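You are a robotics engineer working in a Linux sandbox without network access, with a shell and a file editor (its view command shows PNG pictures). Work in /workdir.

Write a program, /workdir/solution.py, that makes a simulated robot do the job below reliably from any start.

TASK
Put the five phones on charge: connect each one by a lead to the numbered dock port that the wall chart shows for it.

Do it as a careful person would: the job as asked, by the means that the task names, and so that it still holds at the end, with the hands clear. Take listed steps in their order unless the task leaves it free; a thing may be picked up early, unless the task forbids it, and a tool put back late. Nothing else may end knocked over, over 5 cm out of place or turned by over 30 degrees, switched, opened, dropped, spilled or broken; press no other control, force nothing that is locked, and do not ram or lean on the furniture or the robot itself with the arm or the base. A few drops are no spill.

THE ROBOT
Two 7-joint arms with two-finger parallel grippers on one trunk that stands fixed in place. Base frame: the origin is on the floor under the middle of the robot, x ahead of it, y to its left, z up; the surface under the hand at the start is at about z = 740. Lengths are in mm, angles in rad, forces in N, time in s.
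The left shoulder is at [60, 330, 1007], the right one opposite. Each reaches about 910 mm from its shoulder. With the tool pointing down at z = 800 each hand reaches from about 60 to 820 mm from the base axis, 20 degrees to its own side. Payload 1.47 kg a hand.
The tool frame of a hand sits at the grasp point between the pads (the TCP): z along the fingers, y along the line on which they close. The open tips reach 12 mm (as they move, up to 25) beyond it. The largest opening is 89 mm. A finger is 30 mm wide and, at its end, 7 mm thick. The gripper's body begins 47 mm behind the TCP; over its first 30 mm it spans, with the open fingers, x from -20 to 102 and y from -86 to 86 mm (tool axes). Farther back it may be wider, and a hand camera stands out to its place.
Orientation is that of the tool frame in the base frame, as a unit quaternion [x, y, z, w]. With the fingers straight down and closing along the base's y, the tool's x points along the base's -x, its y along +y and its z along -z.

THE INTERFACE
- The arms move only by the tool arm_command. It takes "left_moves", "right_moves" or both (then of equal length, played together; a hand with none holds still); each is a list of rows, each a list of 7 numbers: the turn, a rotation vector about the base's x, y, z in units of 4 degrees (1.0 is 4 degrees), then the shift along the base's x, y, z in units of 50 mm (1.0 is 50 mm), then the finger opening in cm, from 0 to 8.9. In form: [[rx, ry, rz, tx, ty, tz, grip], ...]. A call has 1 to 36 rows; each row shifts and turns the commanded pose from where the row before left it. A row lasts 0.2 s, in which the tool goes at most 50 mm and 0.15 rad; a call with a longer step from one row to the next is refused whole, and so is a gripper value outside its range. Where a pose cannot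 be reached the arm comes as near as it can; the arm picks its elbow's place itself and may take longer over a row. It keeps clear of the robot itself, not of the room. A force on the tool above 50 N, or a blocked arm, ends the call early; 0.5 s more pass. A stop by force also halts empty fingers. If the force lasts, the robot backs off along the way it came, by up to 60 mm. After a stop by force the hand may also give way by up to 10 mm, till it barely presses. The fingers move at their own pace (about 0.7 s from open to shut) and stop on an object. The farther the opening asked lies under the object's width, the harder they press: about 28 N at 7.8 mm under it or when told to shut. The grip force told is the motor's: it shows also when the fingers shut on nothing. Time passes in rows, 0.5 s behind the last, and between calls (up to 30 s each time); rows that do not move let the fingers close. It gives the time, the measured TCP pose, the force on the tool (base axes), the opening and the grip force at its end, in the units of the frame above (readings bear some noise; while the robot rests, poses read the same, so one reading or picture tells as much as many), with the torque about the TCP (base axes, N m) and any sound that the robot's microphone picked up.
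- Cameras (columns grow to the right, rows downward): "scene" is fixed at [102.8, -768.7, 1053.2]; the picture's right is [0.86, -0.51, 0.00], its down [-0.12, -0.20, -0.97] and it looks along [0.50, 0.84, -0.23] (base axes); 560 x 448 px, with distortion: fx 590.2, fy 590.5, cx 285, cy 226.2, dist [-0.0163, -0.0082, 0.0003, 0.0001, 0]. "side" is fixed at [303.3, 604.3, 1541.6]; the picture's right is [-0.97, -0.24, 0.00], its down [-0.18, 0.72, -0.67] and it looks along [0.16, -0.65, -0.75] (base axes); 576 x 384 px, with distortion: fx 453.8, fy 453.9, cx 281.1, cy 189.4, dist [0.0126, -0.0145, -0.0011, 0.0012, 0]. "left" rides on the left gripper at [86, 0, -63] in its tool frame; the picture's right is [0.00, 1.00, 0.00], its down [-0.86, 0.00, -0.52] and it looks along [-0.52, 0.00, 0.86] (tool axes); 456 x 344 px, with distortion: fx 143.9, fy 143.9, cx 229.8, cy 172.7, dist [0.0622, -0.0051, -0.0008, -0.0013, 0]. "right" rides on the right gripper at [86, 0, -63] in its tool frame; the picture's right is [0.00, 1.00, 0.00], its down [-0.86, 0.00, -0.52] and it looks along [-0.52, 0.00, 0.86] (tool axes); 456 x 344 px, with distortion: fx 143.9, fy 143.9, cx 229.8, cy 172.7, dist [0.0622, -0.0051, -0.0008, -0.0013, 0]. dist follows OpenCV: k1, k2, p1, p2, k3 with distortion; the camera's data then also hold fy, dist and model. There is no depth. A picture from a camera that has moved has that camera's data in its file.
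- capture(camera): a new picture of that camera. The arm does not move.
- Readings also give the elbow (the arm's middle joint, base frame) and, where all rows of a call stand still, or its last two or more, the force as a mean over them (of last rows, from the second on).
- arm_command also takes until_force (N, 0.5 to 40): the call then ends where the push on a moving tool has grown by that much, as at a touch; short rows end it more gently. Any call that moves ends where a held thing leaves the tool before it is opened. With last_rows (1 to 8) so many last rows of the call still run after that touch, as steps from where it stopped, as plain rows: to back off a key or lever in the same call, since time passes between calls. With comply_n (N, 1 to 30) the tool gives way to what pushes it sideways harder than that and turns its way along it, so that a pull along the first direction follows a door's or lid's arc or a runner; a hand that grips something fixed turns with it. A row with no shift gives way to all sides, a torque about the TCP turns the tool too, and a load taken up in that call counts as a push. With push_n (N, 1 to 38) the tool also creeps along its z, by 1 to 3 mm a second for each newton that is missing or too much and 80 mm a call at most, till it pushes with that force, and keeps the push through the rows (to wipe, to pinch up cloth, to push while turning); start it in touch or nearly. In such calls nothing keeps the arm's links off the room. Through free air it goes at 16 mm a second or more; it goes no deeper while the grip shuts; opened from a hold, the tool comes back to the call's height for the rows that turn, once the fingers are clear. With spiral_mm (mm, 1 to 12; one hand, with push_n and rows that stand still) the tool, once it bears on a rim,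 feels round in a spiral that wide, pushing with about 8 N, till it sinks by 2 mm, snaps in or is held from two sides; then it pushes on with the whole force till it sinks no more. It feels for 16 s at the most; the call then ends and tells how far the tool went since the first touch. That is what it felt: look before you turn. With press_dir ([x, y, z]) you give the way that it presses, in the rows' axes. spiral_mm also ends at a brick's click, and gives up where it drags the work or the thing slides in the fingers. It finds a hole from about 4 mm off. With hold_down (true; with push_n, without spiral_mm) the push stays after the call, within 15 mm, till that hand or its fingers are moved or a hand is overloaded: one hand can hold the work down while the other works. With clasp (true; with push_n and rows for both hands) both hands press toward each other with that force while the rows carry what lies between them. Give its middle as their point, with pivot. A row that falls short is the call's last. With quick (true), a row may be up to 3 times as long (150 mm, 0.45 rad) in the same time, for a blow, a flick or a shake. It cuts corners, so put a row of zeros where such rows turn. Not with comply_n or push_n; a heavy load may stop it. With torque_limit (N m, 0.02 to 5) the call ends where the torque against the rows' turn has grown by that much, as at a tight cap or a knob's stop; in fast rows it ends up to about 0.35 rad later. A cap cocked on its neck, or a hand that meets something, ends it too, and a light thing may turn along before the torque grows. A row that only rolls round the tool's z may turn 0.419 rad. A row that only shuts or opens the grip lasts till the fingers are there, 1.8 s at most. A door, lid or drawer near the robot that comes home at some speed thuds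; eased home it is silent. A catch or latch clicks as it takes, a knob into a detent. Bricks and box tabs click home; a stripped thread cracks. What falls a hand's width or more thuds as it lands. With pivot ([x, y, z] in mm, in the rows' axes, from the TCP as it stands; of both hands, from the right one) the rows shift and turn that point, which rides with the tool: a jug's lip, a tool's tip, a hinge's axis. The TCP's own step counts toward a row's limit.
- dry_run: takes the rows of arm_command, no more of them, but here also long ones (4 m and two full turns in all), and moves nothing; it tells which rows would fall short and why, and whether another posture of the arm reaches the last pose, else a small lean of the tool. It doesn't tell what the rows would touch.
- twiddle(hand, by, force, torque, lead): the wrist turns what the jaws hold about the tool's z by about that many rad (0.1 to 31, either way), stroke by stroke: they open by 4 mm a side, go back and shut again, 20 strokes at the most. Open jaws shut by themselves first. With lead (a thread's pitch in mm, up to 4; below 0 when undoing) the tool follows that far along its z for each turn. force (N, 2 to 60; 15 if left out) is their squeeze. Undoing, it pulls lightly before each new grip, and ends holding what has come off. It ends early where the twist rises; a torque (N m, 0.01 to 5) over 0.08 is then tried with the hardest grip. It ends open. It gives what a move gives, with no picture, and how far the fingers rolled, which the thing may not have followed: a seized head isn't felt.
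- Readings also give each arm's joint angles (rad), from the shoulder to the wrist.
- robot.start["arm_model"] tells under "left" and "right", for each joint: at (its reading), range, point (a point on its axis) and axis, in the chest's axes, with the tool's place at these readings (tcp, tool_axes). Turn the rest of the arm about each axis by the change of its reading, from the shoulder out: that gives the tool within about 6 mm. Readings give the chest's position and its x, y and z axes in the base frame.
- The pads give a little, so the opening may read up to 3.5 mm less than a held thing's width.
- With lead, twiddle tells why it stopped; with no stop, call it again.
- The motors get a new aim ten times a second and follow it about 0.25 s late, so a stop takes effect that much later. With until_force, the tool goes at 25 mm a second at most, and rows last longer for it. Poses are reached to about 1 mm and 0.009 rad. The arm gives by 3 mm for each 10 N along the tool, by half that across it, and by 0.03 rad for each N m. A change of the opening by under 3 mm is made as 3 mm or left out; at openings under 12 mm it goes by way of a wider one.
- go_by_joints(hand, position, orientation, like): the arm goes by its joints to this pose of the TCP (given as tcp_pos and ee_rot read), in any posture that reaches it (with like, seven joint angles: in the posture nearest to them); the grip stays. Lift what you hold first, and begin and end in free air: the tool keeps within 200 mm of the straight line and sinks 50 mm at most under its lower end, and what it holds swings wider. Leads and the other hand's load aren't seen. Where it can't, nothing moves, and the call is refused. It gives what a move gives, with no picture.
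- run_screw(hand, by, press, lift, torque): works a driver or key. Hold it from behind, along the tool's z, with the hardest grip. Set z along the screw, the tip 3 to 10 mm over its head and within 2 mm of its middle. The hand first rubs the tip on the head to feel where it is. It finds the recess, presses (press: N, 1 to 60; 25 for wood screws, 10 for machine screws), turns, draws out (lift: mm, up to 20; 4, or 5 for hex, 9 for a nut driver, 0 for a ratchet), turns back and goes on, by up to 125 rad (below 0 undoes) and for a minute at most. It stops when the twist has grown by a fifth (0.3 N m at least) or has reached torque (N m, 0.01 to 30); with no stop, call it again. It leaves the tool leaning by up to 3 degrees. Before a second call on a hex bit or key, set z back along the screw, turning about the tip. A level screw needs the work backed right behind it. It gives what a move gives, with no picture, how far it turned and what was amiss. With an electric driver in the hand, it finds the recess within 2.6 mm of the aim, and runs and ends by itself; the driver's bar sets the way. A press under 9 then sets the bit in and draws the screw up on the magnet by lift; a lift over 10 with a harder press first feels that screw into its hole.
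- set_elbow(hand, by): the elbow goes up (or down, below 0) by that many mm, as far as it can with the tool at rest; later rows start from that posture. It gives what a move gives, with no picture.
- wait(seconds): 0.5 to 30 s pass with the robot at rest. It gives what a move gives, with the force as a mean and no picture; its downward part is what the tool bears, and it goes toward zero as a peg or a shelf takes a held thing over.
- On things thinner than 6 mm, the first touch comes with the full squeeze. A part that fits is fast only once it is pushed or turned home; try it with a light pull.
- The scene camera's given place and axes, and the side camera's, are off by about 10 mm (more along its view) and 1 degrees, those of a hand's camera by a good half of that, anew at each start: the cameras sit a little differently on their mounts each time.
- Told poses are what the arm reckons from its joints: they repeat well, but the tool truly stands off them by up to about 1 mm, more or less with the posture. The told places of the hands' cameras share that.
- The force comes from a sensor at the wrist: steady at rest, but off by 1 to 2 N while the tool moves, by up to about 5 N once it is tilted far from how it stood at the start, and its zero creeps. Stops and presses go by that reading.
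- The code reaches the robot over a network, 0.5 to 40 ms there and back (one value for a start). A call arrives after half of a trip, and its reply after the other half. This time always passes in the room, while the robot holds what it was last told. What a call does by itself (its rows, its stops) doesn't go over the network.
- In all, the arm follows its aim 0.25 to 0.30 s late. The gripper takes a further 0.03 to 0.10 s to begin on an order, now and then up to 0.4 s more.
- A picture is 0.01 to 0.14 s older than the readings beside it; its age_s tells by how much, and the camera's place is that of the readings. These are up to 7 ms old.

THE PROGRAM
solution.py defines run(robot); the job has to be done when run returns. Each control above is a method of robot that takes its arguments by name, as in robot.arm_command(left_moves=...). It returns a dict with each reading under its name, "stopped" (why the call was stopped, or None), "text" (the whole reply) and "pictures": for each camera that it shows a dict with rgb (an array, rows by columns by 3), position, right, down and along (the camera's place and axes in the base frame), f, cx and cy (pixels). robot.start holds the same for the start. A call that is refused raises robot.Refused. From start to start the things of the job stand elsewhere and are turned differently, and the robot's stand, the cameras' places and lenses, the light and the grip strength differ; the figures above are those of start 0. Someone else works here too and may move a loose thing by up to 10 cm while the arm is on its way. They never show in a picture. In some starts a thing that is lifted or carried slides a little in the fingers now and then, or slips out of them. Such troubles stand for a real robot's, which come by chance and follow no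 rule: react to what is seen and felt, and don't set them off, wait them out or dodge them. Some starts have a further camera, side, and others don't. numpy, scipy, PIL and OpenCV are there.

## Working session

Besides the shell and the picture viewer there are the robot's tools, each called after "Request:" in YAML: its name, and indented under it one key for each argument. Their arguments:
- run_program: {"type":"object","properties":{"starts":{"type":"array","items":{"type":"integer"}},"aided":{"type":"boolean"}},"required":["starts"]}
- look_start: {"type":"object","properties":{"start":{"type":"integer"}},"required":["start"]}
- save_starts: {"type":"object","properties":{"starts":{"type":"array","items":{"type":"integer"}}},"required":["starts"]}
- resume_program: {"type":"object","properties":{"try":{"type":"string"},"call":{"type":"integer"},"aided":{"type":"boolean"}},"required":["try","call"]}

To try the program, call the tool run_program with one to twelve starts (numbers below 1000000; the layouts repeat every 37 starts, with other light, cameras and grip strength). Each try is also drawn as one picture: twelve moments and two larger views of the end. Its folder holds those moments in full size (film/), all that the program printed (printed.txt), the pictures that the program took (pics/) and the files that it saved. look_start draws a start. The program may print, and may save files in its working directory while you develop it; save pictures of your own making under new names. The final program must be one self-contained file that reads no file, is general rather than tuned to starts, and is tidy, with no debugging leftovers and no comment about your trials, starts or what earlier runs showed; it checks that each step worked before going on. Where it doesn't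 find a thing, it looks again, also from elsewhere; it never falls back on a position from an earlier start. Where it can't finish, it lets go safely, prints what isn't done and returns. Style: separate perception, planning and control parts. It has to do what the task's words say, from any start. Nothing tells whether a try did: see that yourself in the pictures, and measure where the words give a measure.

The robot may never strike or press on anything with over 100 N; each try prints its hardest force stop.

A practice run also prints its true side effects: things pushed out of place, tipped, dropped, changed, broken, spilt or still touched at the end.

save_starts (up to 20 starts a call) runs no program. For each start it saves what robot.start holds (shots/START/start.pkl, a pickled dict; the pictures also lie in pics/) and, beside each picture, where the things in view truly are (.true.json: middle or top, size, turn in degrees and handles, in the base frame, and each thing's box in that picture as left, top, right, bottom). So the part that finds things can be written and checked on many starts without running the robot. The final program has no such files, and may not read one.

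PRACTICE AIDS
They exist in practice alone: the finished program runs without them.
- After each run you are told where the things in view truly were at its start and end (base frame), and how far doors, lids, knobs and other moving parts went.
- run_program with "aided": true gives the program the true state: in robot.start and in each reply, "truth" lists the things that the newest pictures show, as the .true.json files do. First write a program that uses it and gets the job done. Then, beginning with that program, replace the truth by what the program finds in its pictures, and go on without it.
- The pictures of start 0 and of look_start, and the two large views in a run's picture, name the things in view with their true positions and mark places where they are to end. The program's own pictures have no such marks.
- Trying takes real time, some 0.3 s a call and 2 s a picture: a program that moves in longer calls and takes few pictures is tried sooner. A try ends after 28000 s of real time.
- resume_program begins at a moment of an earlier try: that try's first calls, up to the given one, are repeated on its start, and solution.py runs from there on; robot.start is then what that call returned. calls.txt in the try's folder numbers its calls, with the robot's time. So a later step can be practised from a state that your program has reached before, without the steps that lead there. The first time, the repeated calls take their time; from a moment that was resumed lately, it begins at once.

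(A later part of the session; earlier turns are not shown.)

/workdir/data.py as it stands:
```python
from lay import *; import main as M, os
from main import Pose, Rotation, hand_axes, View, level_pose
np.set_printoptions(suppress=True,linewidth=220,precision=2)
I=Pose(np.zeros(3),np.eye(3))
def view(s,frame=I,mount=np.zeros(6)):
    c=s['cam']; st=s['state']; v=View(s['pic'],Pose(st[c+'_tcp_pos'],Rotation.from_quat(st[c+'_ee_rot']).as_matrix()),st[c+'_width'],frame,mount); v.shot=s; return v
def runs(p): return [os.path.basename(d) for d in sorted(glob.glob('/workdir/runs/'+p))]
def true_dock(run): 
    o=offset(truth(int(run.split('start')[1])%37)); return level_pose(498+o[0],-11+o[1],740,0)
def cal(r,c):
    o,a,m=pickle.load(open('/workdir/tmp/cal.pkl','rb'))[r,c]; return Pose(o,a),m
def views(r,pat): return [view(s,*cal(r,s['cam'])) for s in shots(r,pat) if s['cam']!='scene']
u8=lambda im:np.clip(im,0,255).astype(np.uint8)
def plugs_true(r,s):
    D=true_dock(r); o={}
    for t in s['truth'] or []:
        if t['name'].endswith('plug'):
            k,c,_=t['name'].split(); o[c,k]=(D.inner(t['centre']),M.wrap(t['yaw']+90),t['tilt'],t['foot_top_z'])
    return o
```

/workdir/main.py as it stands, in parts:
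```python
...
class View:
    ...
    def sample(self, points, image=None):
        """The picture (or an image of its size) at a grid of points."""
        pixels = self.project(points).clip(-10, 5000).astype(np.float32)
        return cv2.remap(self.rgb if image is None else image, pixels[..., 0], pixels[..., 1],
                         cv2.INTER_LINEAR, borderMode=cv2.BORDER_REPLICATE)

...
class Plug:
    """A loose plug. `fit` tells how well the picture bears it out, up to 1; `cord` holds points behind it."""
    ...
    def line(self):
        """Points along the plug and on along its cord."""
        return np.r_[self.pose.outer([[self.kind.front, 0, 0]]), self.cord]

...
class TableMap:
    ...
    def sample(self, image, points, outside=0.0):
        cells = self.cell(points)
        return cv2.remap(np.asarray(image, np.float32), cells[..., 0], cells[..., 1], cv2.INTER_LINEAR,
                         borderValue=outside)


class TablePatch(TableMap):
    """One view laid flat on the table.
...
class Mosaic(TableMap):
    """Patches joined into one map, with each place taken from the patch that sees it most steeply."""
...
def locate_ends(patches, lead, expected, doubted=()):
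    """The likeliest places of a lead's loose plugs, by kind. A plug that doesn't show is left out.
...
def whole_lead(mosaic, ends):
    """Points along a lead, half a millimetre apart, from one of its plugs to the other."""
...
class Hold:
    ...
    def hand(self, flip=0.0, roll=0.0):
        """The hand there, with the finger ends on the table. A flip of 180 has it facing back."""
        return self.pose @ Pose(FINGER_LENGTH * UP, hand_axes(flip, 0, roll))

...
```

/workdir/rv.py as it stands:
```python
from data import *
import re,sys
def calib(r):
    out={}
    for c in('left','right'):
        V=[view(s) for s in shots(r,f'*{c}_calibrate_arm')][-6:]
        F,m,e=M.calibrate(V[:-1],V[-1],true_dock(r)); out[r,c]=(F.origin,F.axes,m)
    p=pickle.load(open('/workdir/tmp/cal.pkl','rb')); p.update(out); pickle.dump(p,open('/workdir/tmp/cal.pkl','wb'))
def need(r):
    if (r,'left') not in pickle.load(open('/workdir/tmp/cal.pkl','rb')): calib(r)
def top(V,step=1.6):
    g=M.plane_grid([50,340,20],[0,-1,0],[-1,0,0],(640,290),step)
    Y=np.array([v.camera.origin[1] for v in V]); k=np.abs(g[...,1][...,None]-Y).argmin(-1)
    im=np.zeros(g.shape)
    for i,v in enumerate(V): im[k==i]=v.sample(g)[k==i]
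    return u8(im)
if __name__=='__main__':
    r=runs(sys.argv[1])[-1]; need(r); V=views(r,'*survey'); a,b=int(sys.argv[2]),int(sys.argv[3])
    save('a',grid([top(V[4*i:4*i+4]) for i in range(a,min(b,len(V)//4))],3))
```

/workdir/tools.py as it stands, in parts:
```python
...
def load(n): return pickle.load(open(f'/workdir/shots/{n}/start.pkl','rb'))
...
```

View /workdir/tmp/a.png

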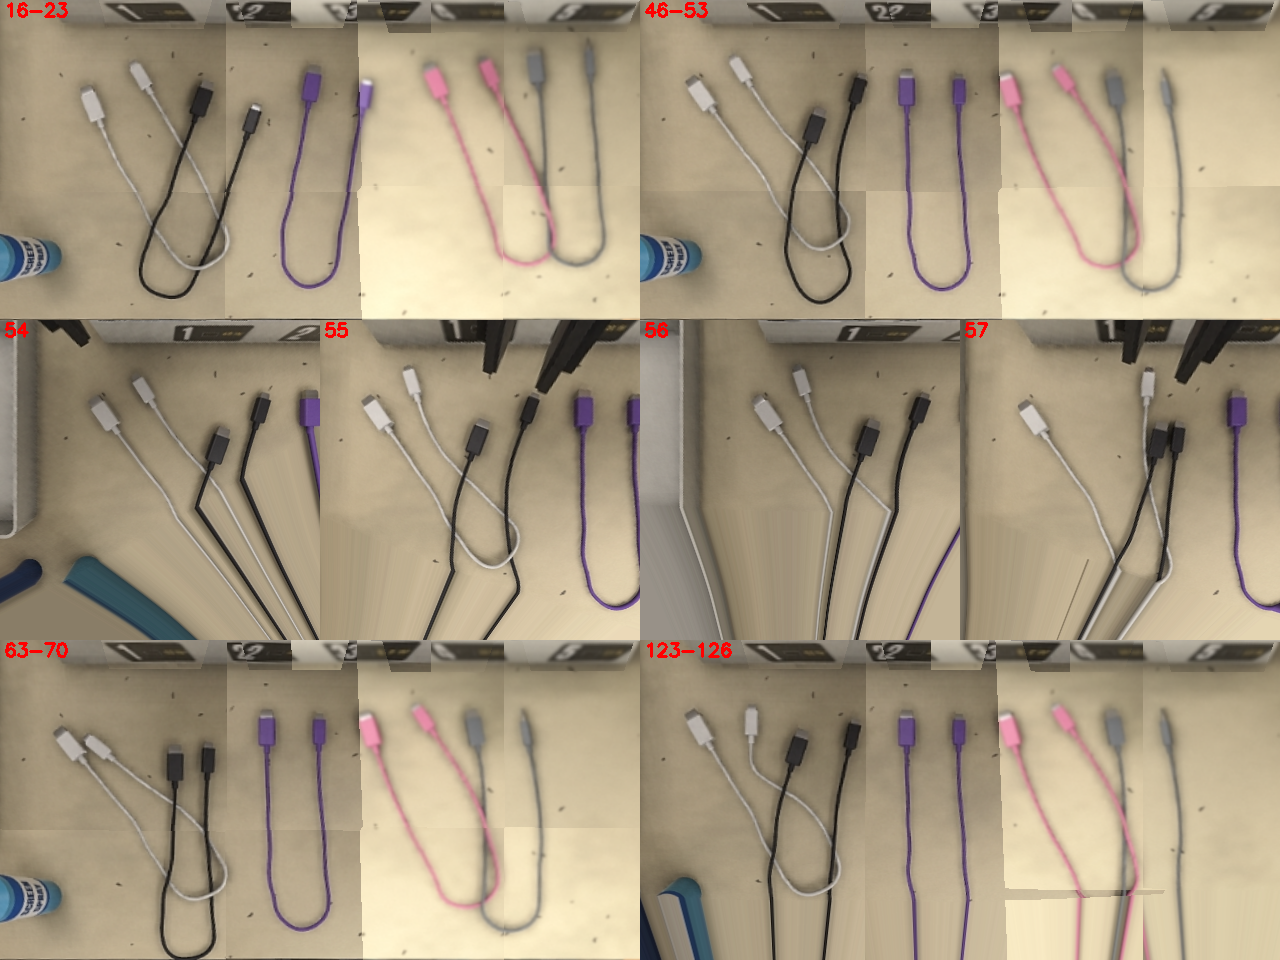

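```bash
cd /workdir && cat t_under.py | head -40; cat > t_cross.py <<'EOF'
from rv import *
# crossings of each study_tangle survey (the shots just before each TANGLE line)
def studies(r):
    shots_=[]; 
    for l in open(f'/workdir/runs/{r}/log.txt'):
        m=re.match(r'\s+#\d+ shot (\d+) \w+ (\w+)',l)
        if m: shots_=shots_+[int(m[1])] if m[2]=='survey' else []
        if l.startswith('TANGLE'): yield shots_; shots_=[]
def read(r,ns):
    f=f'/workdir/tmp/study_{r}_{ns[0]}.pkl'
    if os.path.exists(f): return pickle.load(open(f,'rb'))
    V=[views(r,f'{n:03d}_*')[0] for n in ns]
    P=[M.TablePatch(v,(-280,v.hand.origin[1]-150),(0,v.hand.origin[1]+150),.8) for v in V]
    T={}
    for v in V: T.update(plugs_true(r,v.shot))
    mos=M.Mosaic(P); out={}
    for l in M.LEADS:
        exp={k:M.Plug(l,k,T[l.name,k.name][0]*[1,1,0],0) for k in (M.WIDE,l.phone_plug)}
        e=M.locate_ends(P[:-4],l,exp)
        if len(e)==2: line=M.whole_lead(mos,[e[M.WIDE],e[l.phone_plug]]); out[l.name]=(line,mos.sample(mos.colour,line[None])[0])
    res=(out,u8(mos.colour*150),mos.low,mos.step); pickle.dump(res,open(f,'wb')); return res
def cross(A,B):
    (first,c1),(second,c2)=A,B
    def sides(line, points):
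        along, offset = np.diff(line, axis=0)[:, None], points - line[:-1, None]
        return np.sign(along[..., 0] * offset[..., 1] - along[..., 1] * offset[..., 0])
    def least_kept(colour, other_colour, index):
        own, foreign = np.median(colour, axis=0), np.median(other_colour, axis=0)
        return ((colour[max(index - 12, 0):index + 13] - foreign) @ (own - foreign)).min() / np.sum((own - foreign) ** 2)
    turns = np.diff(sides(first, second), axis=1) / 2
    return [(i/2,j/2,(least_kept(c1,c2,i)-least_kept(c2,c1,j))/.4) for i,j in np.argwhere(turns*np.diff(sides(second,first),axis=1).T)]
if __name__=='__main__':
  from itertools import combinations
  for r in [x for p in sys.argv[1:] for x in runs(p)]:
    need(r)
    for k,ns in enumerate(list(studies(r))[:2]):
        L=read(r,ns)[0]; s=''
        for a,b in combinations(L,2):
            c=cross(L[a],L[b])
            if c: s+=f' | {a[:2]}{len(L[a][0])//2}-{b[:2]}{len(L[b][0])//2} '+' '.join(f'({i:.0f},{j:.0f}:{o:+.1f})' for i,j,o in c)
        if s: print(int(r.split('start')[1])%37,r[:3],ns[0],s)
EOF
(python t_cross.py '023*' '024_start11[2-9]' > tmp/c1.txt 2>&1 &  python t_cross.py '024_start12*' '025*' > tmp/c2.txt 2>&1; wait); cat tmp/c1.txt tmp/c2.txt | sort -n -s
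```

```text
from rv import *
import time
# args: runpattern[:first_shot]
ims=[]; COL=dict(white=(255,170,0),black=(0,255,255),purple=(255,255,0),pink=(0,0,255),grey=(0,200,0))
for a in sys.argv[1:]:
  pat,*f=a.split(':')
  for r in runs(pat):
    need(r); f0=int(f[0]) if f else 16; V=[v for n in range(f0,f0+8) for v in views(r,f'{n:03d}_*survey')]
    P=[M.TablePatch(v,(-280,v.hand.origin[1]-150),(0,v.hand.origin[1]+150),.8) for v in V]
    plugs=[p for l in M.LEADS for p in M.locate_ends(P[:4],l,{M.WIDE:None,l.phone_plug:None}).values()]
    A,K=M.read_tangle(P,plugs); mo=M.Mosaic(P)
    if not f: pickle.dump((plugs,A),open(f'tmp/lay_{r}.pkl','wb'))
    Ls={l:M.whole_lead(mo,sorted([p for p in plugs if p.lead is l],key=lambda p:-p.centre[1])) for l in M.LEADS}
    out=' '.join(f'{u.name[:2]}/{l.name[:2]}' for l in A for u in A[l]); n=int(r.split('start')[1])%37
    print(n,out,[len(x)//2 for x in Ls.values()],'|',*[f'{p.name[:2]}&{q.name[:2]}={K[p,q]:.1f}('+' '.join(f'{c.over:.1f}{"+-"[int(c.turn<0)]}@{c.depth:.0f}' for c in C)+')' for p,q in M.combinations(Ls,2) if (C:=M.find_crossings(mo,Ls[p],Ls[q]))])
    im=np.ascontiguousarray(u8(mo.colour*150))
    if not os.environ.get('RAW'):
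        for l,x in Ls.items(): cv2.polylines(im,[np.int32(mo.cell(x)*8)],False,COL[l.name],1,cv2.LINE_AA,3)
    im=cv2.resize(np.ascontiguousarray(im[::-1,::-1][:,60:]),None,fx=.76,fy=.76,interpolation=cv2.INTER_AREA); cv2.putText(im,f'{n} {out}',(4,16),0,.5,(255,0,0),2); ims.append(im)
save('a',grid(ims,2))
0 023 16  | wh449-bl447 (245,228:-2.7) (322,136:+2.0)
0 023 34  | wh450-bl440 (264,144:-2.7) (329,78:+1.9)
2 023 16  | wh451-bl405 (248,176:+3.0) (286,133:-2.5) | pu450-pi436 (226,159:+3.6) (283,108:-1.6)
2 023 34  | wh450-bl449 (242,151:+3.5) (312,80:-2.7) | pu451-pi456 (248,200:+3.2) (320,130:-2.1)
3 024 16  | wh451-bl443 (176,197:+2.9) (297,132:-2.4)
3 024 33  | wh451-bl445 (260,150:+2.5) (326,84:-2.5)
5 024 16  | wh450-bl432 (202,176:-2.3) (293,109:+2.1)
5 024 66  | wh451-bl449 (198,183:-2.4) (308,102:+1.9)
5 025 16  | wh451-bl430 (200,176:-2.5) (294,110:+2.5)
5 025 36  | wh450-bl434 (244,150:-2.6) (308,89:+1.7)
6 024 16  | pi430-gr376 (239,156:+0.3) (284,116:-3.4)
6 024 60  | pi455-gr450 (216,231:+3.8) (318,126:-2.0)
7 024 16  | pu450-pi454 (248,203:+2.0) (278,174:+2.5)
8 024 16  | pu452-pi429 (248,169:-1.3) (291,128:+2.2)
8 024 34  | pu451-pi456 (230,188:-1.8) (288,138:+3.0)
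10 023 16  | wh370-bl450 (40,118:+3.0) (134,240:-2.7) (310,333:+2.2) | pu451-pi408 (232,130:+1.8)
10 023 48  | wh450-bl452 (148,181:+2.7) (200,250:-2.9) (278,308:+2.5) (310,115:+2.3)
13 024 34  | pi452-gr456 (238,200:-2.3) (286,154:+2.2)
16 025 16  | wh450-bl447 (235,219:+2.6) (287,163:-1.7)
16 025 33  | wh449-bl441 (236,151:+2.6) (286,104:-2.5)
20 025 16  | bl451-pu432 (180,134:-3.1) (326,52:-2.5)
20 025 36  | bl447-pu450 (177,170:-1.9) (346,72:-2.9)
22 025 16  | bl447-pu448 (176,160:-2.5) (348,67:-2.6)
22 025 39  | bl449-pu449 (176,182:-3.1) (334,94:-1.4)
23 025 16  | pu450-pi454 (211,194:+2.6) (316,112:-1.7)
23 025 39  | pu451-pi453 (246,183:+1.6) (298,133:-2.8)
25 025 16  | bl442-pu451 (260,209:+1.3) (301,166:+3.1)
25 025 33  | bl444-pu448 (238,207:+2.4) (290,155:+1.3)
27 023 16  | wh451-bl444 (246,134:+2.3) (286,96:-2.4) | pi455-gr334 (194,116:-2.3)
27 023 40  | wh451-bl450 (244,149:+2.4) (316,80:-2.8) | pi455-gr455 (203,222:-3.4) (330,118:-3.7)
28 025 16  | wh452-bl448 (146,146:-2.4) (212,282:+2.2) (277,333:-2.5) (357,62:-2.4) | pi454-gr455 (254,192:-2.6) (291,155:+2.6)
28 025 46  | wh452-bl446 (165,108:-2.5) (233,282:+2.5) (280,324:-2.4) (334,40:-2.4) | pi455-gr454 (234,186:-2.2) (320,108:+1.8)
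29 025 16  | pi410-gr455 (280,272:+3.5) (364,117:+2.9)
30 025 34  | pi452-gr454 (254,196:-1.5) (354,98:-4.1)
```

```bash
cd /workdir && wc -l src/*.py && cat src/00_head.py src/10_things.py src/20_geometry.py
```

```text
   17 src/00_head.py
   63 src/10_things.py
  113 src/20_geometry.py
   81 src/30_view.py
  122 src/35_dock.py
  115 src/40_chart.py
  359 src/45_plugs.py
  366 src/50_plan.py
  225 src/60_control.py
  380 src/70_job.py
 1841 total
"""Put five phones on charge: lead each one to the dock port that the wall chart gives it.

Parts: known things, geometry, perception, planning, control, and the job itself.
Lengths are in mm, forces in N and angles in degrees unless a name says otherwise.

The dock frame has its origin on the table, under the middle of the dock's face:
x points into the dock, y along it to the left and z up.
"""
from dataclasses import dataclass, field, replace
from itertools import combinations, product

import cv2
import numpy as np
from scipy import ndimage
from scipy.optimize import least_squares, linear_sum_assignment, minimize
from scipy.spatial.transform import Rotation


# ======================================================================================
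# Known things: sizes and colours, but no places
# ======================================================================================

TABLE_HEIGHT = 740.0
BAYS = 5
PITCH = 104.0
PORT_Y = PITCH * (2 - np.arange(BAYS))          # ports and their labels, from left to right
PHONE_Y = PORT_Y + PITCH / 2                    # phone cradles, from left to right
LABEL_WIDTH, LABEL_HEIGHT, LABEL_Z = 66.6, 30.4, 19.0
PORT_Z, PHONE_FACE_X, PHONE_SOCKET_Z = 19.6, 2.0, 48.9
TABLE_DEPTH = 270.0                             # before the dock, at the least
CADDY_Y = 372.0                                 # the cleaning things stand to the left of this
WALL_DISTANCE = 250.0                           # roughly; it only sets the scale of the chart

FINGER_LENGTH = 25.0                            # beyond the TCP, when nearly shut
FINGER_WIDTH = 30.0
FINGER_THICKNESS = 7.0
KNUCKLE_THICKNESS = 11.5
FINGER_PROFILE = ((0, 16.9, 17, 40, 45, 55, 62, 67),      # height above the finger's end, and
                  (7, 7, 11.5, 11.5, 16, 23, 30, 45))     # how far out it reaches from its pad


@dataclass(frozen=True)
class PlugKind:
    """A plug's sizes. Places along it count from its middle towards its tip."""
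    name: str
    width: float
    height: float
    rear: float         # rear and front of the moulded body
    front: float
    tip: float
    tip_width: float
    tip_height: float
    grip: float         # where the TCP holds it
    travel: float       # how deep the tip goes into its socket


WIDE = PlugKind("wide", 16.0, 9.0, -13.0, 13.0, 22.0, 12.0, 4.5, -5.0, 8.0)
SLIM = PlugKind("slim", 12.0, 8.0, -11.0, 12.5, 19.0, 8.3, 2.6, -4.5, 6.5)
ROUND = PlugKind("round", 9.0, 9.0, -14.0, 9.0, 23.0, 3.5, 3.5, -8.0, 13.5)
RELIEF_LENGTH, RELIEF_WIDTH = 8.0, 5.5
LEAD_LENGTH, CORD_LENGTH, CORD_WIDTH = 450.0, 395.0, 3.2


@dataclass(frozen=True)
class Lead:
    """A lead: a wide plug at one end and `phone_plug` at the other."""
    name: str
    phone_plug: PlugKind
    colour: tuple       # red, green and blue of a lit face, as multiples of the table's
    shades: tuple       # how much darker and lighter it can look


LEADS = (Lead("white", SLIM, (1.16, 1.23, 1.45), (0.72, 1.35)),
         Lead("black", SLIM, (0.31, 0.33, 0.40), (0.30, 1.60)),
         Lead("purple", SLIM, (0.61, 0.48, 1.08), (0.50, 1.45)),
         Lead("pink", SLIM, (1.20, 0.78, 1.14), (0.55, 1.30)),
         Lead("grey", ROUND, (0.65, 0.71, 0.86), (0.68, 1.20)))
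METAL_COLOUR, METAL_SHADES = (0.72, 0.75, 0.87), (0.55, 2.2)
TABLE_SHADES = (0.55, 1.2)


# ======================================================================================
# Geometry
# ======================================================================================

UP = np.array([0.0, 0.0, 1.0])


def turn(axis, degrees):
    return Rotation.from_euler(axis, degrees, degrees=True).as_matrix()


def heading(yaw):
    return np.array([np.cos(np.radians(yaw)), np.sin(np.radians(yaw)), 0.0])


def wrap(degrees):
    return (degrees + 180.0) % 360.0 - 180.0


def hand_axes(yaw=0.0, tilt=0.0, roll=0.0):
    """Tool axes: fingers down and the camera behind them, then tilted ahead, rolled and yawed."""
    return turn("z", yaw) @ turn("x", roll) @ turn("y", -tilt) @ np.diag([-1.0, 1.0, -1.0])


@dataclass
class Pose:
    """A frame, given by its origin and its axes (columns) in an outer frame."""
    origin: np.ndarray
    axes: np.ndarray

    def __post_init__(self):
        self.origin = np.array(self.origin, float)

    def outer(self, points):
        return np.asarray(points, float) @ self.axes.T + self.origin

    def inner(self, points):
        return (np.asarray(points, float) - self.origin) @ self.axes

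    def __matmul__(self, other):
        return Pose(self.outer(other.origin), self.axes @ other.axes)

    def inverse(self):
        return Pose(self.inner(np.zeros(3)), self.axes.T)

    def shifted(self, by):
        return Pose(self.origin + by, self.axes)

    def at_height(self, z):
        return Pose([*self.origin[:2], z], self.axes)


def level_pose(x, y, z, yaw):
    return Pose([x, y, z], turn("z", yaw))


class Kinematics:
    """One arm's model: finds a posture, elbow out and clear of the joint limits, for a pose."""

    EASY_POSTURE = np.array([-0.5, 0.7, 1.0, 2.2, -0.8, 0.9, -2.0])
    STIFFNESS = np.array([0.0, 0.5, 1.0, 0.0, 0.0, 0.0, 0.0])
    LIMIT_MARGIN = 0.55

    def __init__(self, start, side):
        model = start["arm_model"][side]
        self.chest = Pose(start["chest position"], np.array(start["chest axes"]).T)
        self.at = np.array(model["at"])
        self.axis = np.array(model["axis"]) / np.linalg.norm(model["axis"], axis=1)[:, None]
        self.point = np.array(model["point"])
        self.low, self.high = np.array(model["range"]).T
        self.low[[1, 5]] = 0.0  # shoulder and wrist stay on one side of their singular postures
        axes = Rotation.from_matrix(np.array(model["tool_axes"]).T).as_matrix()
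        self.tool = Pose(model["tcp"], axes)

    def _forward(self, joints):
        """The tool's pose and its Jacobian, in the chest's axes."""
        turns = Rotation.from_rotvec(self.axis * (joints - self.at)[:, None]).as_matrix()
        frame, axes, points = Pose(np.zeros(3), np.eye(3)), [], []
        for rotation, axis, point in zip(turns, self.axis, self.point):
            axes.append(frame.axes @ axis)
            points.append(frame.outer(point))
            frame = frame @ Pose(point - rotation @ point, rotation)
        tool = frame @ self.tool
        return tool, np.vstack([np.cross(axes, tool.origin - points).T, np.transpose(axes)])

    def posture(self, pose):
        """Joint angles for a pose in the base frame and the least room to a limit (rad), or None."""
        goal = self.chest.inverse() @ pose
        weight = np.repeat([0.1, 30.0], 3)

        def crowding(joints):
            return (np.maximum(joints - self.high + self.LIMIT_MARGIN, 0)
                    + np.minimum(joints - self.low - self.LIMIT_MARGIN, 0))

        def residual(joints):
            tool = self._forward(joints)[0]
            miss = np.r_[tool.origin - goal.origin,
                         Rotation.from_matrix(tool.axes @ goal.axes.T).as_rotvec()]
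            return np.r_[weight * miss, 0.1 * self.STIFFNESS * (joints - self.EASY_POSTURE),
                         0.4 * crowding(joints)]

        def jacobian(joints):
            return np.vstack([weight[:, None] * self._forward(joints)[1], np.diag(0.1 * self.STIFFNESS),
                              np.diag(0.4 * (crowding(joints) != 0))])

        for wrist in (-2.0, 1.0):
            seed = np.r_[self.EASY_POSTURE[:6], wrist]
            fit = least_squares(residual, seed, jacobian, bounds=(self.low, self.high), max_nfev=60,
                                ftol=1e-5)
            if np.abs(fit.fun[:6]).max() < 0.1:
                return fit.x, float(np.minimum(fit.x - self.low, self.high - fit.x).min())
        return None
```

```bash
cd /workdir && cat src/50_plan.py
```

```text
# ======================================================================================
# Planning
# ======================================================================================

FINGER_GAP = 3.2            # between each open finger and the plug
CROWDED = 15.0              # mm^2 of other things in the fingers' way
WAITING_X = -72.0           # how far before the dock a plug is laid down
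DRAWN_BACK_X = -125.0       # and how far if another plug needs the port before it
LANE_REACH = 38.0           # how far to either side of its socket a cord gets in the fingers' way
ASTRAY = 14.0               # a plug this far from its lane is moved
ELBOW_ROOM = 24.0           # that a plug keeps from its neighbours and their cords
LONG_SPAN = 200.0           # a cord between sockets this far apart runs over the waiting plugs
MOST_TURN = 100.0           # of a held plug, at one go
MOST_SKEW = 5.0             # of a plug in its socket
PATIENCE = 2                # setbacks after which other plugs get their turn


@dataclass(eq=False)
class Task:
    """One plug, the socket that it has to go into, and the lane (its y) where it waits till then.

    `under` holds the leads that lie on top of its lead.
    """
    lead: Lead
    kind: PlugKind
    socket: np.ndarray
    socket_name: str
    lane: float
    under: set = field(default_factory=set)
    plug: Plug = None
    joined: bool = False
    shifts: int = 0
    setbacks: int = 0

    @property
    def seated_place(self):
        """Where the plug's middle is when it is home."""
        return self.socket + [self.kind.travel - self.kind.tip, 0, 0]

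    @property
    def lost(self):
        return not self.joined and self.plug is None

    def __str__(self):
        return f"{self.lead.name} lead's {self.kind.name} plug into {self.socket_name}"


def plan_tasks(bays, port_of, plugs):
    """Give each phone the nearest lead that fits its socket, and make a task of each plug."""
    cost = np.zeros((BAYS, BAYS))
    for (row, lead), (column, bay) in product(enumerate(LEADS), enumerate(bays)):
        ys = [plug.centre[1] for plug in plugs if plug.lead is lead]
        cost[row, column] = (1e6 * abs(bay.socket_width - lead.phone_plug.tip_width)
                             + ((np.mean(ys) - PHONE_Y[column]) ** 2 if ys else 0.0))
    tasks = []
    for lead, bay in zip(LEADS, linear_sum_assignment(cost)[1]):
        phone = np.array([PHONE_FACE_X, PHONE_Y[bay], PHONE_SOCKET_Z])
        port = np.array([0.0, PORT_Y[port_of[bay]], PORT_Z])
        tasks += [Task(lead, lead.phone_plug, phone, f"phone {bay + 1} from the left", phone[1]),
                  Task(lead, WIDE, port, f"port {port_of[bay] + 1}", phone[1] + PITCH / 2)]
    return tasks


@dataclass
class Hold:
    """A place to shut the fingers: on a plug, or on its cord.

    With a run-in, the fingers come down at its first pose and push other cords away as they slide along it.
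    """
    pose: Pose          # on the table under the TCP, with x towards the plug's tip
    width: float
    on_plug: bool = True
    run_in: tuple = ()
    crowding: float = 0.0       # how much of other things lies where the fingers come down (mm^2)

    @property
    def clean(self):
        return self.on_plug and self.crowding < CROWDED

    @property
    def opening(self):
        return max(self.width + 2 * FINGER_GAP, 13.0)

    @property
    def entry(self):
        return self.way[0]

    @property
    def way(self):
        return [replace(self, pose=pose, run_in=()) for pose in (*self.run_in, self.pose)]

    def hand(self, flip=0.0, roll=0.0):
        """The hand there, with the finger ends on the table. A flip of 180 has it facing back."""
        return self.pose @ Pose(FINGER_LENGTH * UP, hand_axes(flip, 0, roll))

    def footprint(self):
        """Points of the table that have to be clear for the fingers to take nothing else."""
        half = np.array([FINGER_WIDTH / 2 + 2, self.opening / 2 + FINGER_THICKNESS + 1])
        return self.pose.outer(plane_grid([*-half, 0], [0, 1, 0], [1, 0, 0], 2 * half[::-1] + 1, 1.0))


def plug_hold(plug):
    return Hold(plug.pose @ level_pose(plug.kind.grip, 0, 0, 0), plug.width)


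def cord_holds(cord):
    """Holds along a traced cord, from the plug outwards."""
    holds = []
    for middle in range(4, len(cord) - 3):
        chord = cord[middle - 3] - cord[middle + 3]
        place = cord[middle - 3:middle + 4].mean(axis=0)
        holds.append(Hold(level_pose(*place[:2], 0, np.degrees(np.arctan2(chord[1], chord[0]))), CORD_WIDTH, False))
    return holds


def hits_fixture(hold, tasks):
    """Whether the fingers, on their way down, would meet the dock or a plug in its socket."""
    y = np.arange(-280.0, 320.0, 4.0)
    solid = [np.c_[0 * y, y, 0 * y + PHONE_SOCKET_Z + 7]]
    for task in tasks:
        if task.joined:
            x = np.arange(-48.0, 0.0, 3.0)
            half = np.where(x > -28, task.kind.width, RELIEF_WIDTH) / 2
            solid += [task.socket + np.c_[x, side * half, 0 * x + task.kind.height / 2] for side in (1, -1)]
    along, across, height = np.abs(hold.pose.inner(np.concatenate(solid))).T
    outline = hold.opening / 2 + np.interp(height, *FINGER_PROFILE)
    return bool(((along < FINGER_WIDTH / 2 + 2) & (across < outline + 1)).any())


def hits_bottle(hand, bottle, behind=CAMERA_IN_HAND[0]):
    """Whether a low hand, from its fingers back to its camera, comes too near these points of the spray bottle."""
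    parts = hand.outer(np.linspace([0, 0, 0], [behind, 0, 0], 4))
    return bool((np.linalg.norm(bottle[:, None, :2] - parts[:, :2], axis=-1) < 42).any())


def run_ins(plug, tasks):
    """The ways on which open fingers can slide to a plug: from ahead of it, and astride its cord."""
    hold = plug_hold(plug)
    ahead, behind = ([hold.pose @ level_pose(way * distance, 0, 0, 0) for distance in range(6, most, 6)]
                     for way, most in ((1, 55), (-1, 25)))
    ways = [] if hits_fixture(hold, tasks) else [()]
    for poses in (ahead, behind + [other.pose for other in cord_holds(plug.cord)]) if ways else ():
        for count, pose in enumerate(poses):
            if hits_fixture(replace(hold, pose=pose), tasks) or pose.axes[:, 0] @ hold.pose.axes[:, 0] < 0.4:
                break
            ways.append(tuple(poses[count::-2]))
    return ways


def choose_hold(patch, task, tasks):
    """The best hold on the plug, or else a free one on its cord, or None."""
    clutter = patch.clutter(task.plug) | ~patch.known
    holds = [replace(plug_hold(task.plug), run_in=run_in) for run_in in run_ins(task.plug, tasks)]
    holds += [hold for hold in cord_holds(task.plug.cord) if not hits_fixture(hold, tasks)]
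    holds = [replace(hold, crowding=float(patch.sample(clutter, hold.entry.footprint(), outside=1.0).sum()))
             for hold in holds]

    def cost(hold):
        far = np.linalg.norm(hold.entry.pose.origin - plug_hold(task.plug).pose.origin)
        if hold.clean:
            return far / 8 + hold.crowding / 2 if hold.run_in else 0.0
        return far / 8 + (45 + hold.crowding / 2 if hold.on_plug else 30 + hold.crowding)

    safe = [hold for hold in holds if hold.crowding < (4 if hold.on_plug else 1) * CROWDED]
    return min(safe if task.setbacks <= PATIENCE else holds, key=cost, default=None)


def mouth_pose(task, grip_height):
    """The hand with the plug's tip just at its socket; it took the plug at a TCP height."""
    kind = task.kind
    return Pose(task.socket + [kind.grip - kind.tip, 0, grip_height - kind.height / 2], hand_axes())


def ready_to_connect(task, hold):
    """Whether the plug can go from this hold into its socket, without being laid down better first."""
    return (hold.clean and (not hold.run_in or task.shifts > 0)
            and not task.plug.on_edge and abs(task.plug.yaw) < MOST_TURN)


def sits_well(task, seen):
    """Whether a plug that is seen at its socket is straight and all the way in."""
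    return task.seated_place[0] - seen.centre[0] < 0.75 * task.kind.travel and abs(seen.yaw) < MOST_SKEW


def partner(task, tasks):
    return next(other for other in tasks if other.lead is task.lead and other is not task)


def loose_others(task, tasks):
    return [other for other in tasks if other is not task and other.plug is not None]


def moved(plug, x, y, yaw):
    """The plug in a new place, with its cord running on to where it lay before."""
    pose = level_pose(x, y, 0, yaw)
    cord = np.r_[pose.outer([[plug.kind.rear - RELIEF_LENGTH - 15, 0, 0]]), plug.cord[-1:]]
    return replace(plug, centre=pose.origin, yaw=yaw, on_edge=False, cord=cord)


def laid_at(plug, y, x=WAITING_X):
    """The plug lying in the lane at y, turned towards the dock as far as a wrist can at one go."""
    return moved(plug, x, y, plug.yaw - np.clip(plug.yaw, -MOST_TURN, MOST_TURN))


def carried(plug, hand_before, hand_after):
    """The plug after a hand has moved it."""
    pose = hand_after @ hand_before.inverse() @ plug.pose
    return moved(plug, *pose.origin[:2], float(np.degrees(np.arctan2(pose.axes[1, 0], pose.axes[0, 0]))))


def left_of(plug, other):
    """How far a plug lies to the left of another, judged beside the one that is further from the dock."""
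    x = min(plug.centre[0], other.centre[0])
    return plug.y_at(x) - other.y_at(x)


def crossed(task, place, tasks):
    """The tasks whose loose plugs this one's passes on its way to a place."""
    return [other for other in loose_others(task, tasks) if left_of(task.plug, other.plug) * left_of(place, other.plug) < 0]


def squeeze(task, place, tasks):
    """By how much a place for the plug falls short of the room and the side that it should have of each other.

    The plugs have to end in the order of their lanes. But a lead can't be lifted over
    one that lies on top of it: the two would be wound round each other.
    """
    short = [0.0]
    for other in loose_others(task, tasks):
        side = left_of(task.plug, other.plug) if other.lead in task.under else task.lane - other.lane
        short.append(max(ELBOW_ROOM - np.sign(side) * left_of(place, other.plug), 0.0))
    return float(np.linalg.norm(short))


def carry_height(task, start_y, place, tasks):
    """How high to lift a plug on its way to a place, to clear loose plugs and the cords of joined ones."""
    low, high = sorted((start_y, place.centre[1]))
    return max([45.0 if crossed(task, place, tasks) else 18.0]
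               + [other.socket[2] + 12 for other in tasks if other.joined and low + 20 < other.socket[1] < high - 20])


def free_place(patch, task, wish, tasks, dragged):
    """The place nearest to the wished one where the fingers will find the plug free.

    A plug that is dragged doesn't get over other cords, so its own has to lie clear of them there.
    """
    clutter = patch.clutter(task.plug)
    room = cv2.distanceTransform(np.uint8(~clutter), cv2.DIST_L2, 5) * patch.step
    others = without_specks(clutter & (patch.evidence[task.lead] < 0), 40 / patch.step ** 2)
    trail = plane_grid([-95, -9, 0], [0, 1, 0], [1, 0, 0], (20, 80), 2.0)

    def cost(place):
        clear = patch.sample(room, plug_hold(place).footprint()[::3, ::3], outside=10.0)
        fouled = patch.sample(others, place.pose.outer(trail)).mean() if dragged else 0.0
        return (np.linalg.norm((place.centre - wish.centre) * [0.6, 1, 0]) / 10 + 80 * fouled
                + (0.0 if dragged else squeeze(task, place, tasks) / 3)
                + np.interp(clear.min(), [0, 10], [7, 0]) + 15 * np.interp(clear, [0, 6], [1, 0]).mean())

    xs = np.arange(max(wish.centre[0] - 60, DRAWN_BACK_X - 40), wish.centre[0] + 11, 10)
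    return min((laid_at(task.plug, wish.centre[1] + dy, x) for x, dy in product(xs, range(-48, 49, 4))), key=cost)


def others_between(task, one_y, other_y, tasks):
    """The tasks, besides this one, whose loose plugs lie between two places along the dock."""
    low, high = sorted((one_y, other_y))
    return [other for other in loose_others(task, tasks) if low < other.plug.centre[1] < high]


def span(task, tasks):
    """From where to where along the dock the lead will run."""
    return sorted((task.socket[1], partner(task, tasks).socket[1]))


def has_to_wait(task, tasks):
    """Whether this is a wide plug whose lead would stretch across loose plugs, or wind round a loose lead."""
    low, high = span(task, tasks)
    passed = [other for other in loose_others(task, tasks)
              if other.kind is WIDE and (other.lane - task.lane) * (task.socket[1] - other.lane) > 0]
    return task.kind is WIDE and (any(other.lead in task.under for other in passed)
                                  or high - low > LONG_SPAN and bool(others_between(task, low, high, tasks)))


def blockers(task, tasks):
    """The tasks whose loose plugs lie close behind this one's socket, where its cord would bury them."""
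    y = task.socket[1]
    return [other for other in others_between(task, y - LANE_REACH, y + LANE_REACH, tasks)
            if other.plug.centre[0] > (WAITING_X + DRAWN_BACK_X) / 2]


def waiting_place(task, tasks, due=None):
    """The plug lying in its lane, drawn back if another plug gets that lane's port first."""
    earlier = [other for other in tasks
               if other is not task and (other.joined or other is due or has_to_wait(task, tasks))]
    taken = any(abs(other.socket[1] - task.lane) < LANE_REACH for other in earlier)
    return laid_at(task.plug, task.lane, DRAWN_BACK_X if taken else WAITING_X)


def next_to_spread(tasks):
    """The next task to lay nearer to its lane and the place for its plug, or None twice.

    First come the moves that set two plugs in the right order, then those that get all the way.
    """
    moves = []
    for task in tasks:
        if task.plug is None or task.shifts + task.setbacks > PATIENCE + 1:
            continue
        goal = waiting_place(task, tasks)

        def off(place):
            return np.linalg.norm((place.centre - goal.centre) * [0.25, 1, 0])

        def cost(place):
            return off(place) + squeeze(task, place, tasks) ** 2 / 4

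        place = goal
        if squeeze(task, goal, tasks) > 0:
            low, high = sorted((task.plug.centre[1], task.lane))
            places = product(np.arange(low - PITCH, high + PITCH, 4), np.linspace(WAITING_X, DRAWN_BACK_X, 3))
            place = min((laid_at(task.plug, y, x) for y, x in places), key=cost)
        sorts = bool(crossed(task, place, tasks)) and squeeze(task, place, tasks) < ELBOW_ROOM / 3
        there = off(place) < ASTRAY
        if sorts or off(task.plug) > ASTRAY and cost(task.plug) - cost(place) > ASTRAY - there * ASTRAY:
            moves.append(((not (sorts or there), task.setbacks, not sorts, cost(place) - cost(task.plug)), task, place))
    return min(moves, key=lambda move: move[0], default=(None,) * 3)[1:]


def hooked_pair(tasks, linking):
    """Two neighbouring plugs whose leads are hooked into each other, or None.

    The leads come apart if the first plug is lifted over the second, and then the second over the first.
    """
    row = sorted((task for task in tasks if task.plug is not None), key=lambda task: -task.lane)
    for left, right in zip(row, row[1:]):
        turns = linking.get((left.lead, right.lead), 0.0)
        if abs(turns) > 0.7 and left_of(left.plug, right.plug) > 0:
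            return (left, right) if turns > 0 else (right, left)
    return None


def next_step(tasks):
    """The next task, and the place to lay its plug at (None if it is to go into its socket).

    The wide plugs go in from right to left, each straight from its lane: one that is laid down
    beyond its own cord won't lie flat. The phones that a lead runs past get their plugs before.
    """
    def trouble(task):
        return max(end.setbacks for end in (task, partner(task, tasks)) if not end.joined) // (PATIENCE + 1)

    def rank(task):
        return trouble(task), task.kind is not WIDE, has_to_wait(task, tasks), task.lane

    def step_towards(due):
        low, high = span(due, tasks)
        for task in loose:
            if due.kind is WIDE and task.kind is not WIDE and low <= task.lane <= high and trouble(task) <= trouble(due):
                return step_towards(task)
        for task in sorted(blockers(due, tasks), key=rank):
            if task.kind is due.kind and rank(task)[:3] <= rank(due)[:3] and not blockers(task, tasks):
                return step_towards(task)
            if max(task.shifts, task.setbacks) <= PATIENCE:
                return task, waiting_place(task, tasks, due)
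        return due, None

    loose = sorted((task for task in tasks if task.plug is not None), key=rank)
    return step_towards(loose[0]) if loose else (None, None)
```

```bash
cd /workdir && cat src/60_control.py
```

```text
# ======================================================================================
# Control
# ======================================================================================

class Arm:
    """One arm, with its camera. Poses and forces are given in `frame`.

    Rows are relative to the commanded pose, so that pose is tracked as `aim`.
    """

    MAX_ROWS = 36
    MAX_TURN = 0.12

    def __init__(self, robot, side):
        self.robot, self.side = robot, side
        self.sign = 1 if side == "left" else -1
        self.kinematics = Kinematics(robot.start, side)
        self.reply = robot.start
        self.frame, self.mount = level_pose(0, 0, TABLE_HEIGHT, 0), np.zeros(6)
        self.aim = self.pose
        self.opening = min(self.width, 89.0)
        self.parked = False
        self.heard_pop = False

    def work_in(self, frame):
        self.aim, self.frame = frame.inverse() @ self.frame @ self.aim, frame

    def _call(self, control, **arguments):
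        self.reply = control(**arguments)
        self.heard_pop |= self.heard("pop")

    def _read(self, name):
        return self.reply[f"{self.side}_{name}"]

    @property
    def pose_in_base(self):
        return Pose(self._read("tcp_pos"), Rotation.from_quat(self._read("ee_rot")).as_matrix())

    @property
    def pose(self):
        return self.frame.inverse() @ self.pose_in_base

    @property
    def width(self):
        return float(self._read("width"))

    @property
    def force(self):
        return self.reply.get(f"{self.side}_mean force", self._read("contact_force")) @ self.frame.axes

    def heard(self, sound):
        return sound in str(self.reply.get("heard", ""))

    def room(self, poses):
        """How far the joints stay from their limits along the poses (rad); below 0 if out of reach."""
        found = [self.kinematics.posture(self.frame @ pose) for pose in poses]
        if None in found or any(np.abs(one[0] - two[0]).max() > 2.8 for one, two in zip(found, found[1:])):
            return -1.0
        return min(room for _, room in found)

    def strain(self, pose):
        """How far each joint is from its place in the easy posture for a pose (rad)."""
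        found = self.kinematics.posture(self.frame @ pose)
        return np.full(7, np.inf) if found is None else np.abs(found[0] - self._read("joint angles"))

    def _rows(self, poses, step):
        rows, last = [], self.aim
        for pose in poses:
            shift = self.frame.axes @ (pose.origin - last.origin)
            spin = self.frame.axes @ Rotation.from_matrix(pose.axes @ last.axes.T).as_rotvec()
            count = int(max(1, np.ceil(np.linalg.norm(shift) / step),
                            np.ceil(np.linalg.norm(spin) / self.MAX_TURN)))
            row = np.r_[np.degrees(spin) / 4 / count, shift / 50 / count, self.opening / 10]
            rows += [row.tolist()] * count
            last = pose
        return rows

    def move(self, *poses, step=35.0, opening=None, rest=0, pressing=False, mend=True, **options):
        """Go straight through the poses; tells whether the last one was reached without a stop."""
        if opening is not None:
            self.opening = float(np.clip(opening, 0, 89))
        rows = self._rows(poses, step) + [[0.0] * 6 + [self.opening / 10]] * rest
        for first in range(0, len(rows), self.MAX_ROWS):
            self._call(self.robot.arm_command, **{f"{self.side}_moves": rows[first:first + self.MAX_ROWS]}, **options)
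            if self.reply["stopped"] or "out of reach" in self.reply["text"]:
                self.aim = self.pose
                return False
        if poses:
            self.aim = poses[-1]
        if not pressing:
            goal, error = self.aim, self.pose.origin - self.aim.origin
            if np.linalg.norm(error) > 4.0:
                self.aim = self.pose
                return mend and self.move(goal, step=step, rest=rest, mend=False, **options)
            self.aim = goal.shifted(0.25 * error)
        return True

    def shift(self, by, **options):
        return self.move(self.aim.shifted(by), **options)

    def rise_to(self, height, **options):
        return self.aim.origin[2] >= height - 2 or self.move(self.aim.at_height(height), **options)

    def set_opening(self, opening, **options):
        self.move(opening=opening, rest=2, **options)

    def travel(self, pose):
        """Go through free air by the joints, into an easy posture; tells whether it got there."""
        goal = self.frame @ pose
        found = self.kinematics.posture(goal)
        if found is None:
            return False
        try:
            self._call(self.robot.go_by_joints, hand=self.side, position=goal.origin.tolist(),
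                       orientation=Rotation.from_matrix(goal.axes).as_quat().tolist(), like=found[0].tolist())
        except self.robot.Refused:
            return self.strain(pose)[6] < 2.0 and self.move(pose)
        arrived = not self.reply["stopped"] and np.linalg.norm(self.pose.origin - pose.origin) < 4.0
        self.aim = pose if arrived else self.pose
        return arrived

    def look(self):
        picture = self.robot.capture(camera=self.side)["pictures"][self.side]
        return View(picture, self.pose_in_base, self.width, self.frame, self.mount)


class Arms:
    """Both arms. One works over the table at a time, while the other waits at its side."""

    CLEAR_HEIGHT = 100.0        # of the TCP: the fingers pass over the dock and its cords
    TRAVEL_HEIGHT = 200.0

    def __init__(self, robot):
        self.left, self.right = Arm(robot, "left"), Arm(robot, "right")

    def __iter__(self):
        return iter((self.left, self.right))

    @property
    def busy(self):
        return self.right if self.left.parked else self.left

    def best_for(self, *poses):
        """The arm that goes through the poses most easily, or None."""
        rooms = {arm: arm.room(poses) for arm in self}
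        middle = np.mean([pose.origin[1] for pose in poses])
        arm = max(rooms, key=lambda arm: min(rooms[arm], 0.3) + arm.sign * middle / 2000)
        return arm if rooms[arm] > 0.03 else None

    def park(self, arm):
        if not arm.parked:
            arm.rise_to(self.TRAVEL_HEIGHT)
            rest = Pose([330, 500 * arm.sign, TABLE_HEIGHT + 280], hand_axes(30 * arm.sign))
            arm.parked = arm.travel(arm.frame.inverse() @ rest)

    def bring(self, arm, pose, opening=None):
        """Take an empty hand to a pose over the table; tells whether it got there."""
        self.park(self.right if arm is self.left else self.left)
        if not arm.parked:
            arm.rise_to(self.CLEAR_HEIGHT)
            if arm.strain(pose).max() < 1.3 and arm.move(pose, opening=opening, rest=1):
                return True
            arm.rise_to(self.TRAVEL_HEIGHT)
        arm.parked = False
        return (arm.travel(pose.at_height(max(pose.origin[2], self.TRAVEL_HEIGHT)))
                and arm.move(pose, opening=opening, rest=1))


def touch_down(arm, height, force):
    """Lower the hand till it touches something; returns the height of the finger ends there."""
    arm.move(arm.aim.at_height(height + 6), step=5, until_force=force + 2)
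    if not arm.reply["stopped"]:
        arm.move(arm.aim.at_height(height - 4), step=1.2, until_force=force)
    return arm.pose.origin[2] - FINGER_LENGTH


def ease(arm, axes):
    """Let go of the push and the side loads, so that the hand merely holds what it grips."""
    arm.move(Pose(arm.pose.origin, axes), step=4, rest=2, pressing=True)


def push_home(arm, mouth, kind, depth=-3.0):
    """Push the held plug in, from `depth` on. At `mouth` its tip just meets the socket.

    The hand gives way to side loads. Returns "home", or else "rim" or "jammed" with the hand drawn back.
    """
    start = mouth.shifted([depth, 0, 0])
    arm.move(start, step=5, rest=2)
    zero, felt, touch = arm.force, np.zeros(3), np.inf
    for stroke in (4,) + (3,) * 13:
        arm.shift([stroke, 0.35 * felt[1], 0.22 * felt[2]], step=1.5, rest=2, pressing=True)
        felt, depth = arm.force - zero, arm.pose.origin[0] - mouth.origin[0]
        if arm.heard("snap"):
            ease(arm, mouth.axes)
            return "home"
        touch = min(touch, depth) if -felt[0] > 2.5 else touch
        at_rim = depth - touch < 1.6 and depth < kind.travel - 2
        if -felt[0] > (19 if at_rim else 38) or depth > kind.travel + 5 or arm.width < kind.width - 4:
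            break
    ease(arm, mouth.axes)
    arm.move(Pose([start.origin[0], *arm.aim.origin[1:]], start.axes), step=2, until_force=12)
    return "rim" if at_rim else "jammed"


def let_go(arm):
    """Open the fingers just enough and draw them back, without lifting a cord that clings to them."""
    arm.set_opening(max(arm.width + 2 * FINGER_GAP, 13.0) if arm.opening == 0 else arm.opening)
    back = -arm.aim.axes[:, 2]
    for wider in (0, 6, 6, 12, 24):
        clear = arm.aim.shifted(back * (Arms.CLEAR_HEIGHT + 5 - arm.aim.origin[2]) / back[2] - [3, 0, 0])
        if arm.move(clear, step=5, until_force=5, opening=arm.opening + wider):
            return
        if wider:
            arm.shift(np.clip(3 * arm.force * [1, 1, 0], -10, 10), step=4, until_force=5)


def lay_down(arm, hand, lift):
    """Bring what the hand holds low over the table to a new pose, and let go. Returns where that was."""
    above = max(arm.aim.origin[2], FINGER_LENGTH + lift)
    arm.move(arm.aim.at_height(above), hand.at_height(above), step=6, until_force=7)
    touch_down(arm, FINGER_LENGTH, 2.5)
    reached = arm.pose
    let_go(arm)
    return reached
```

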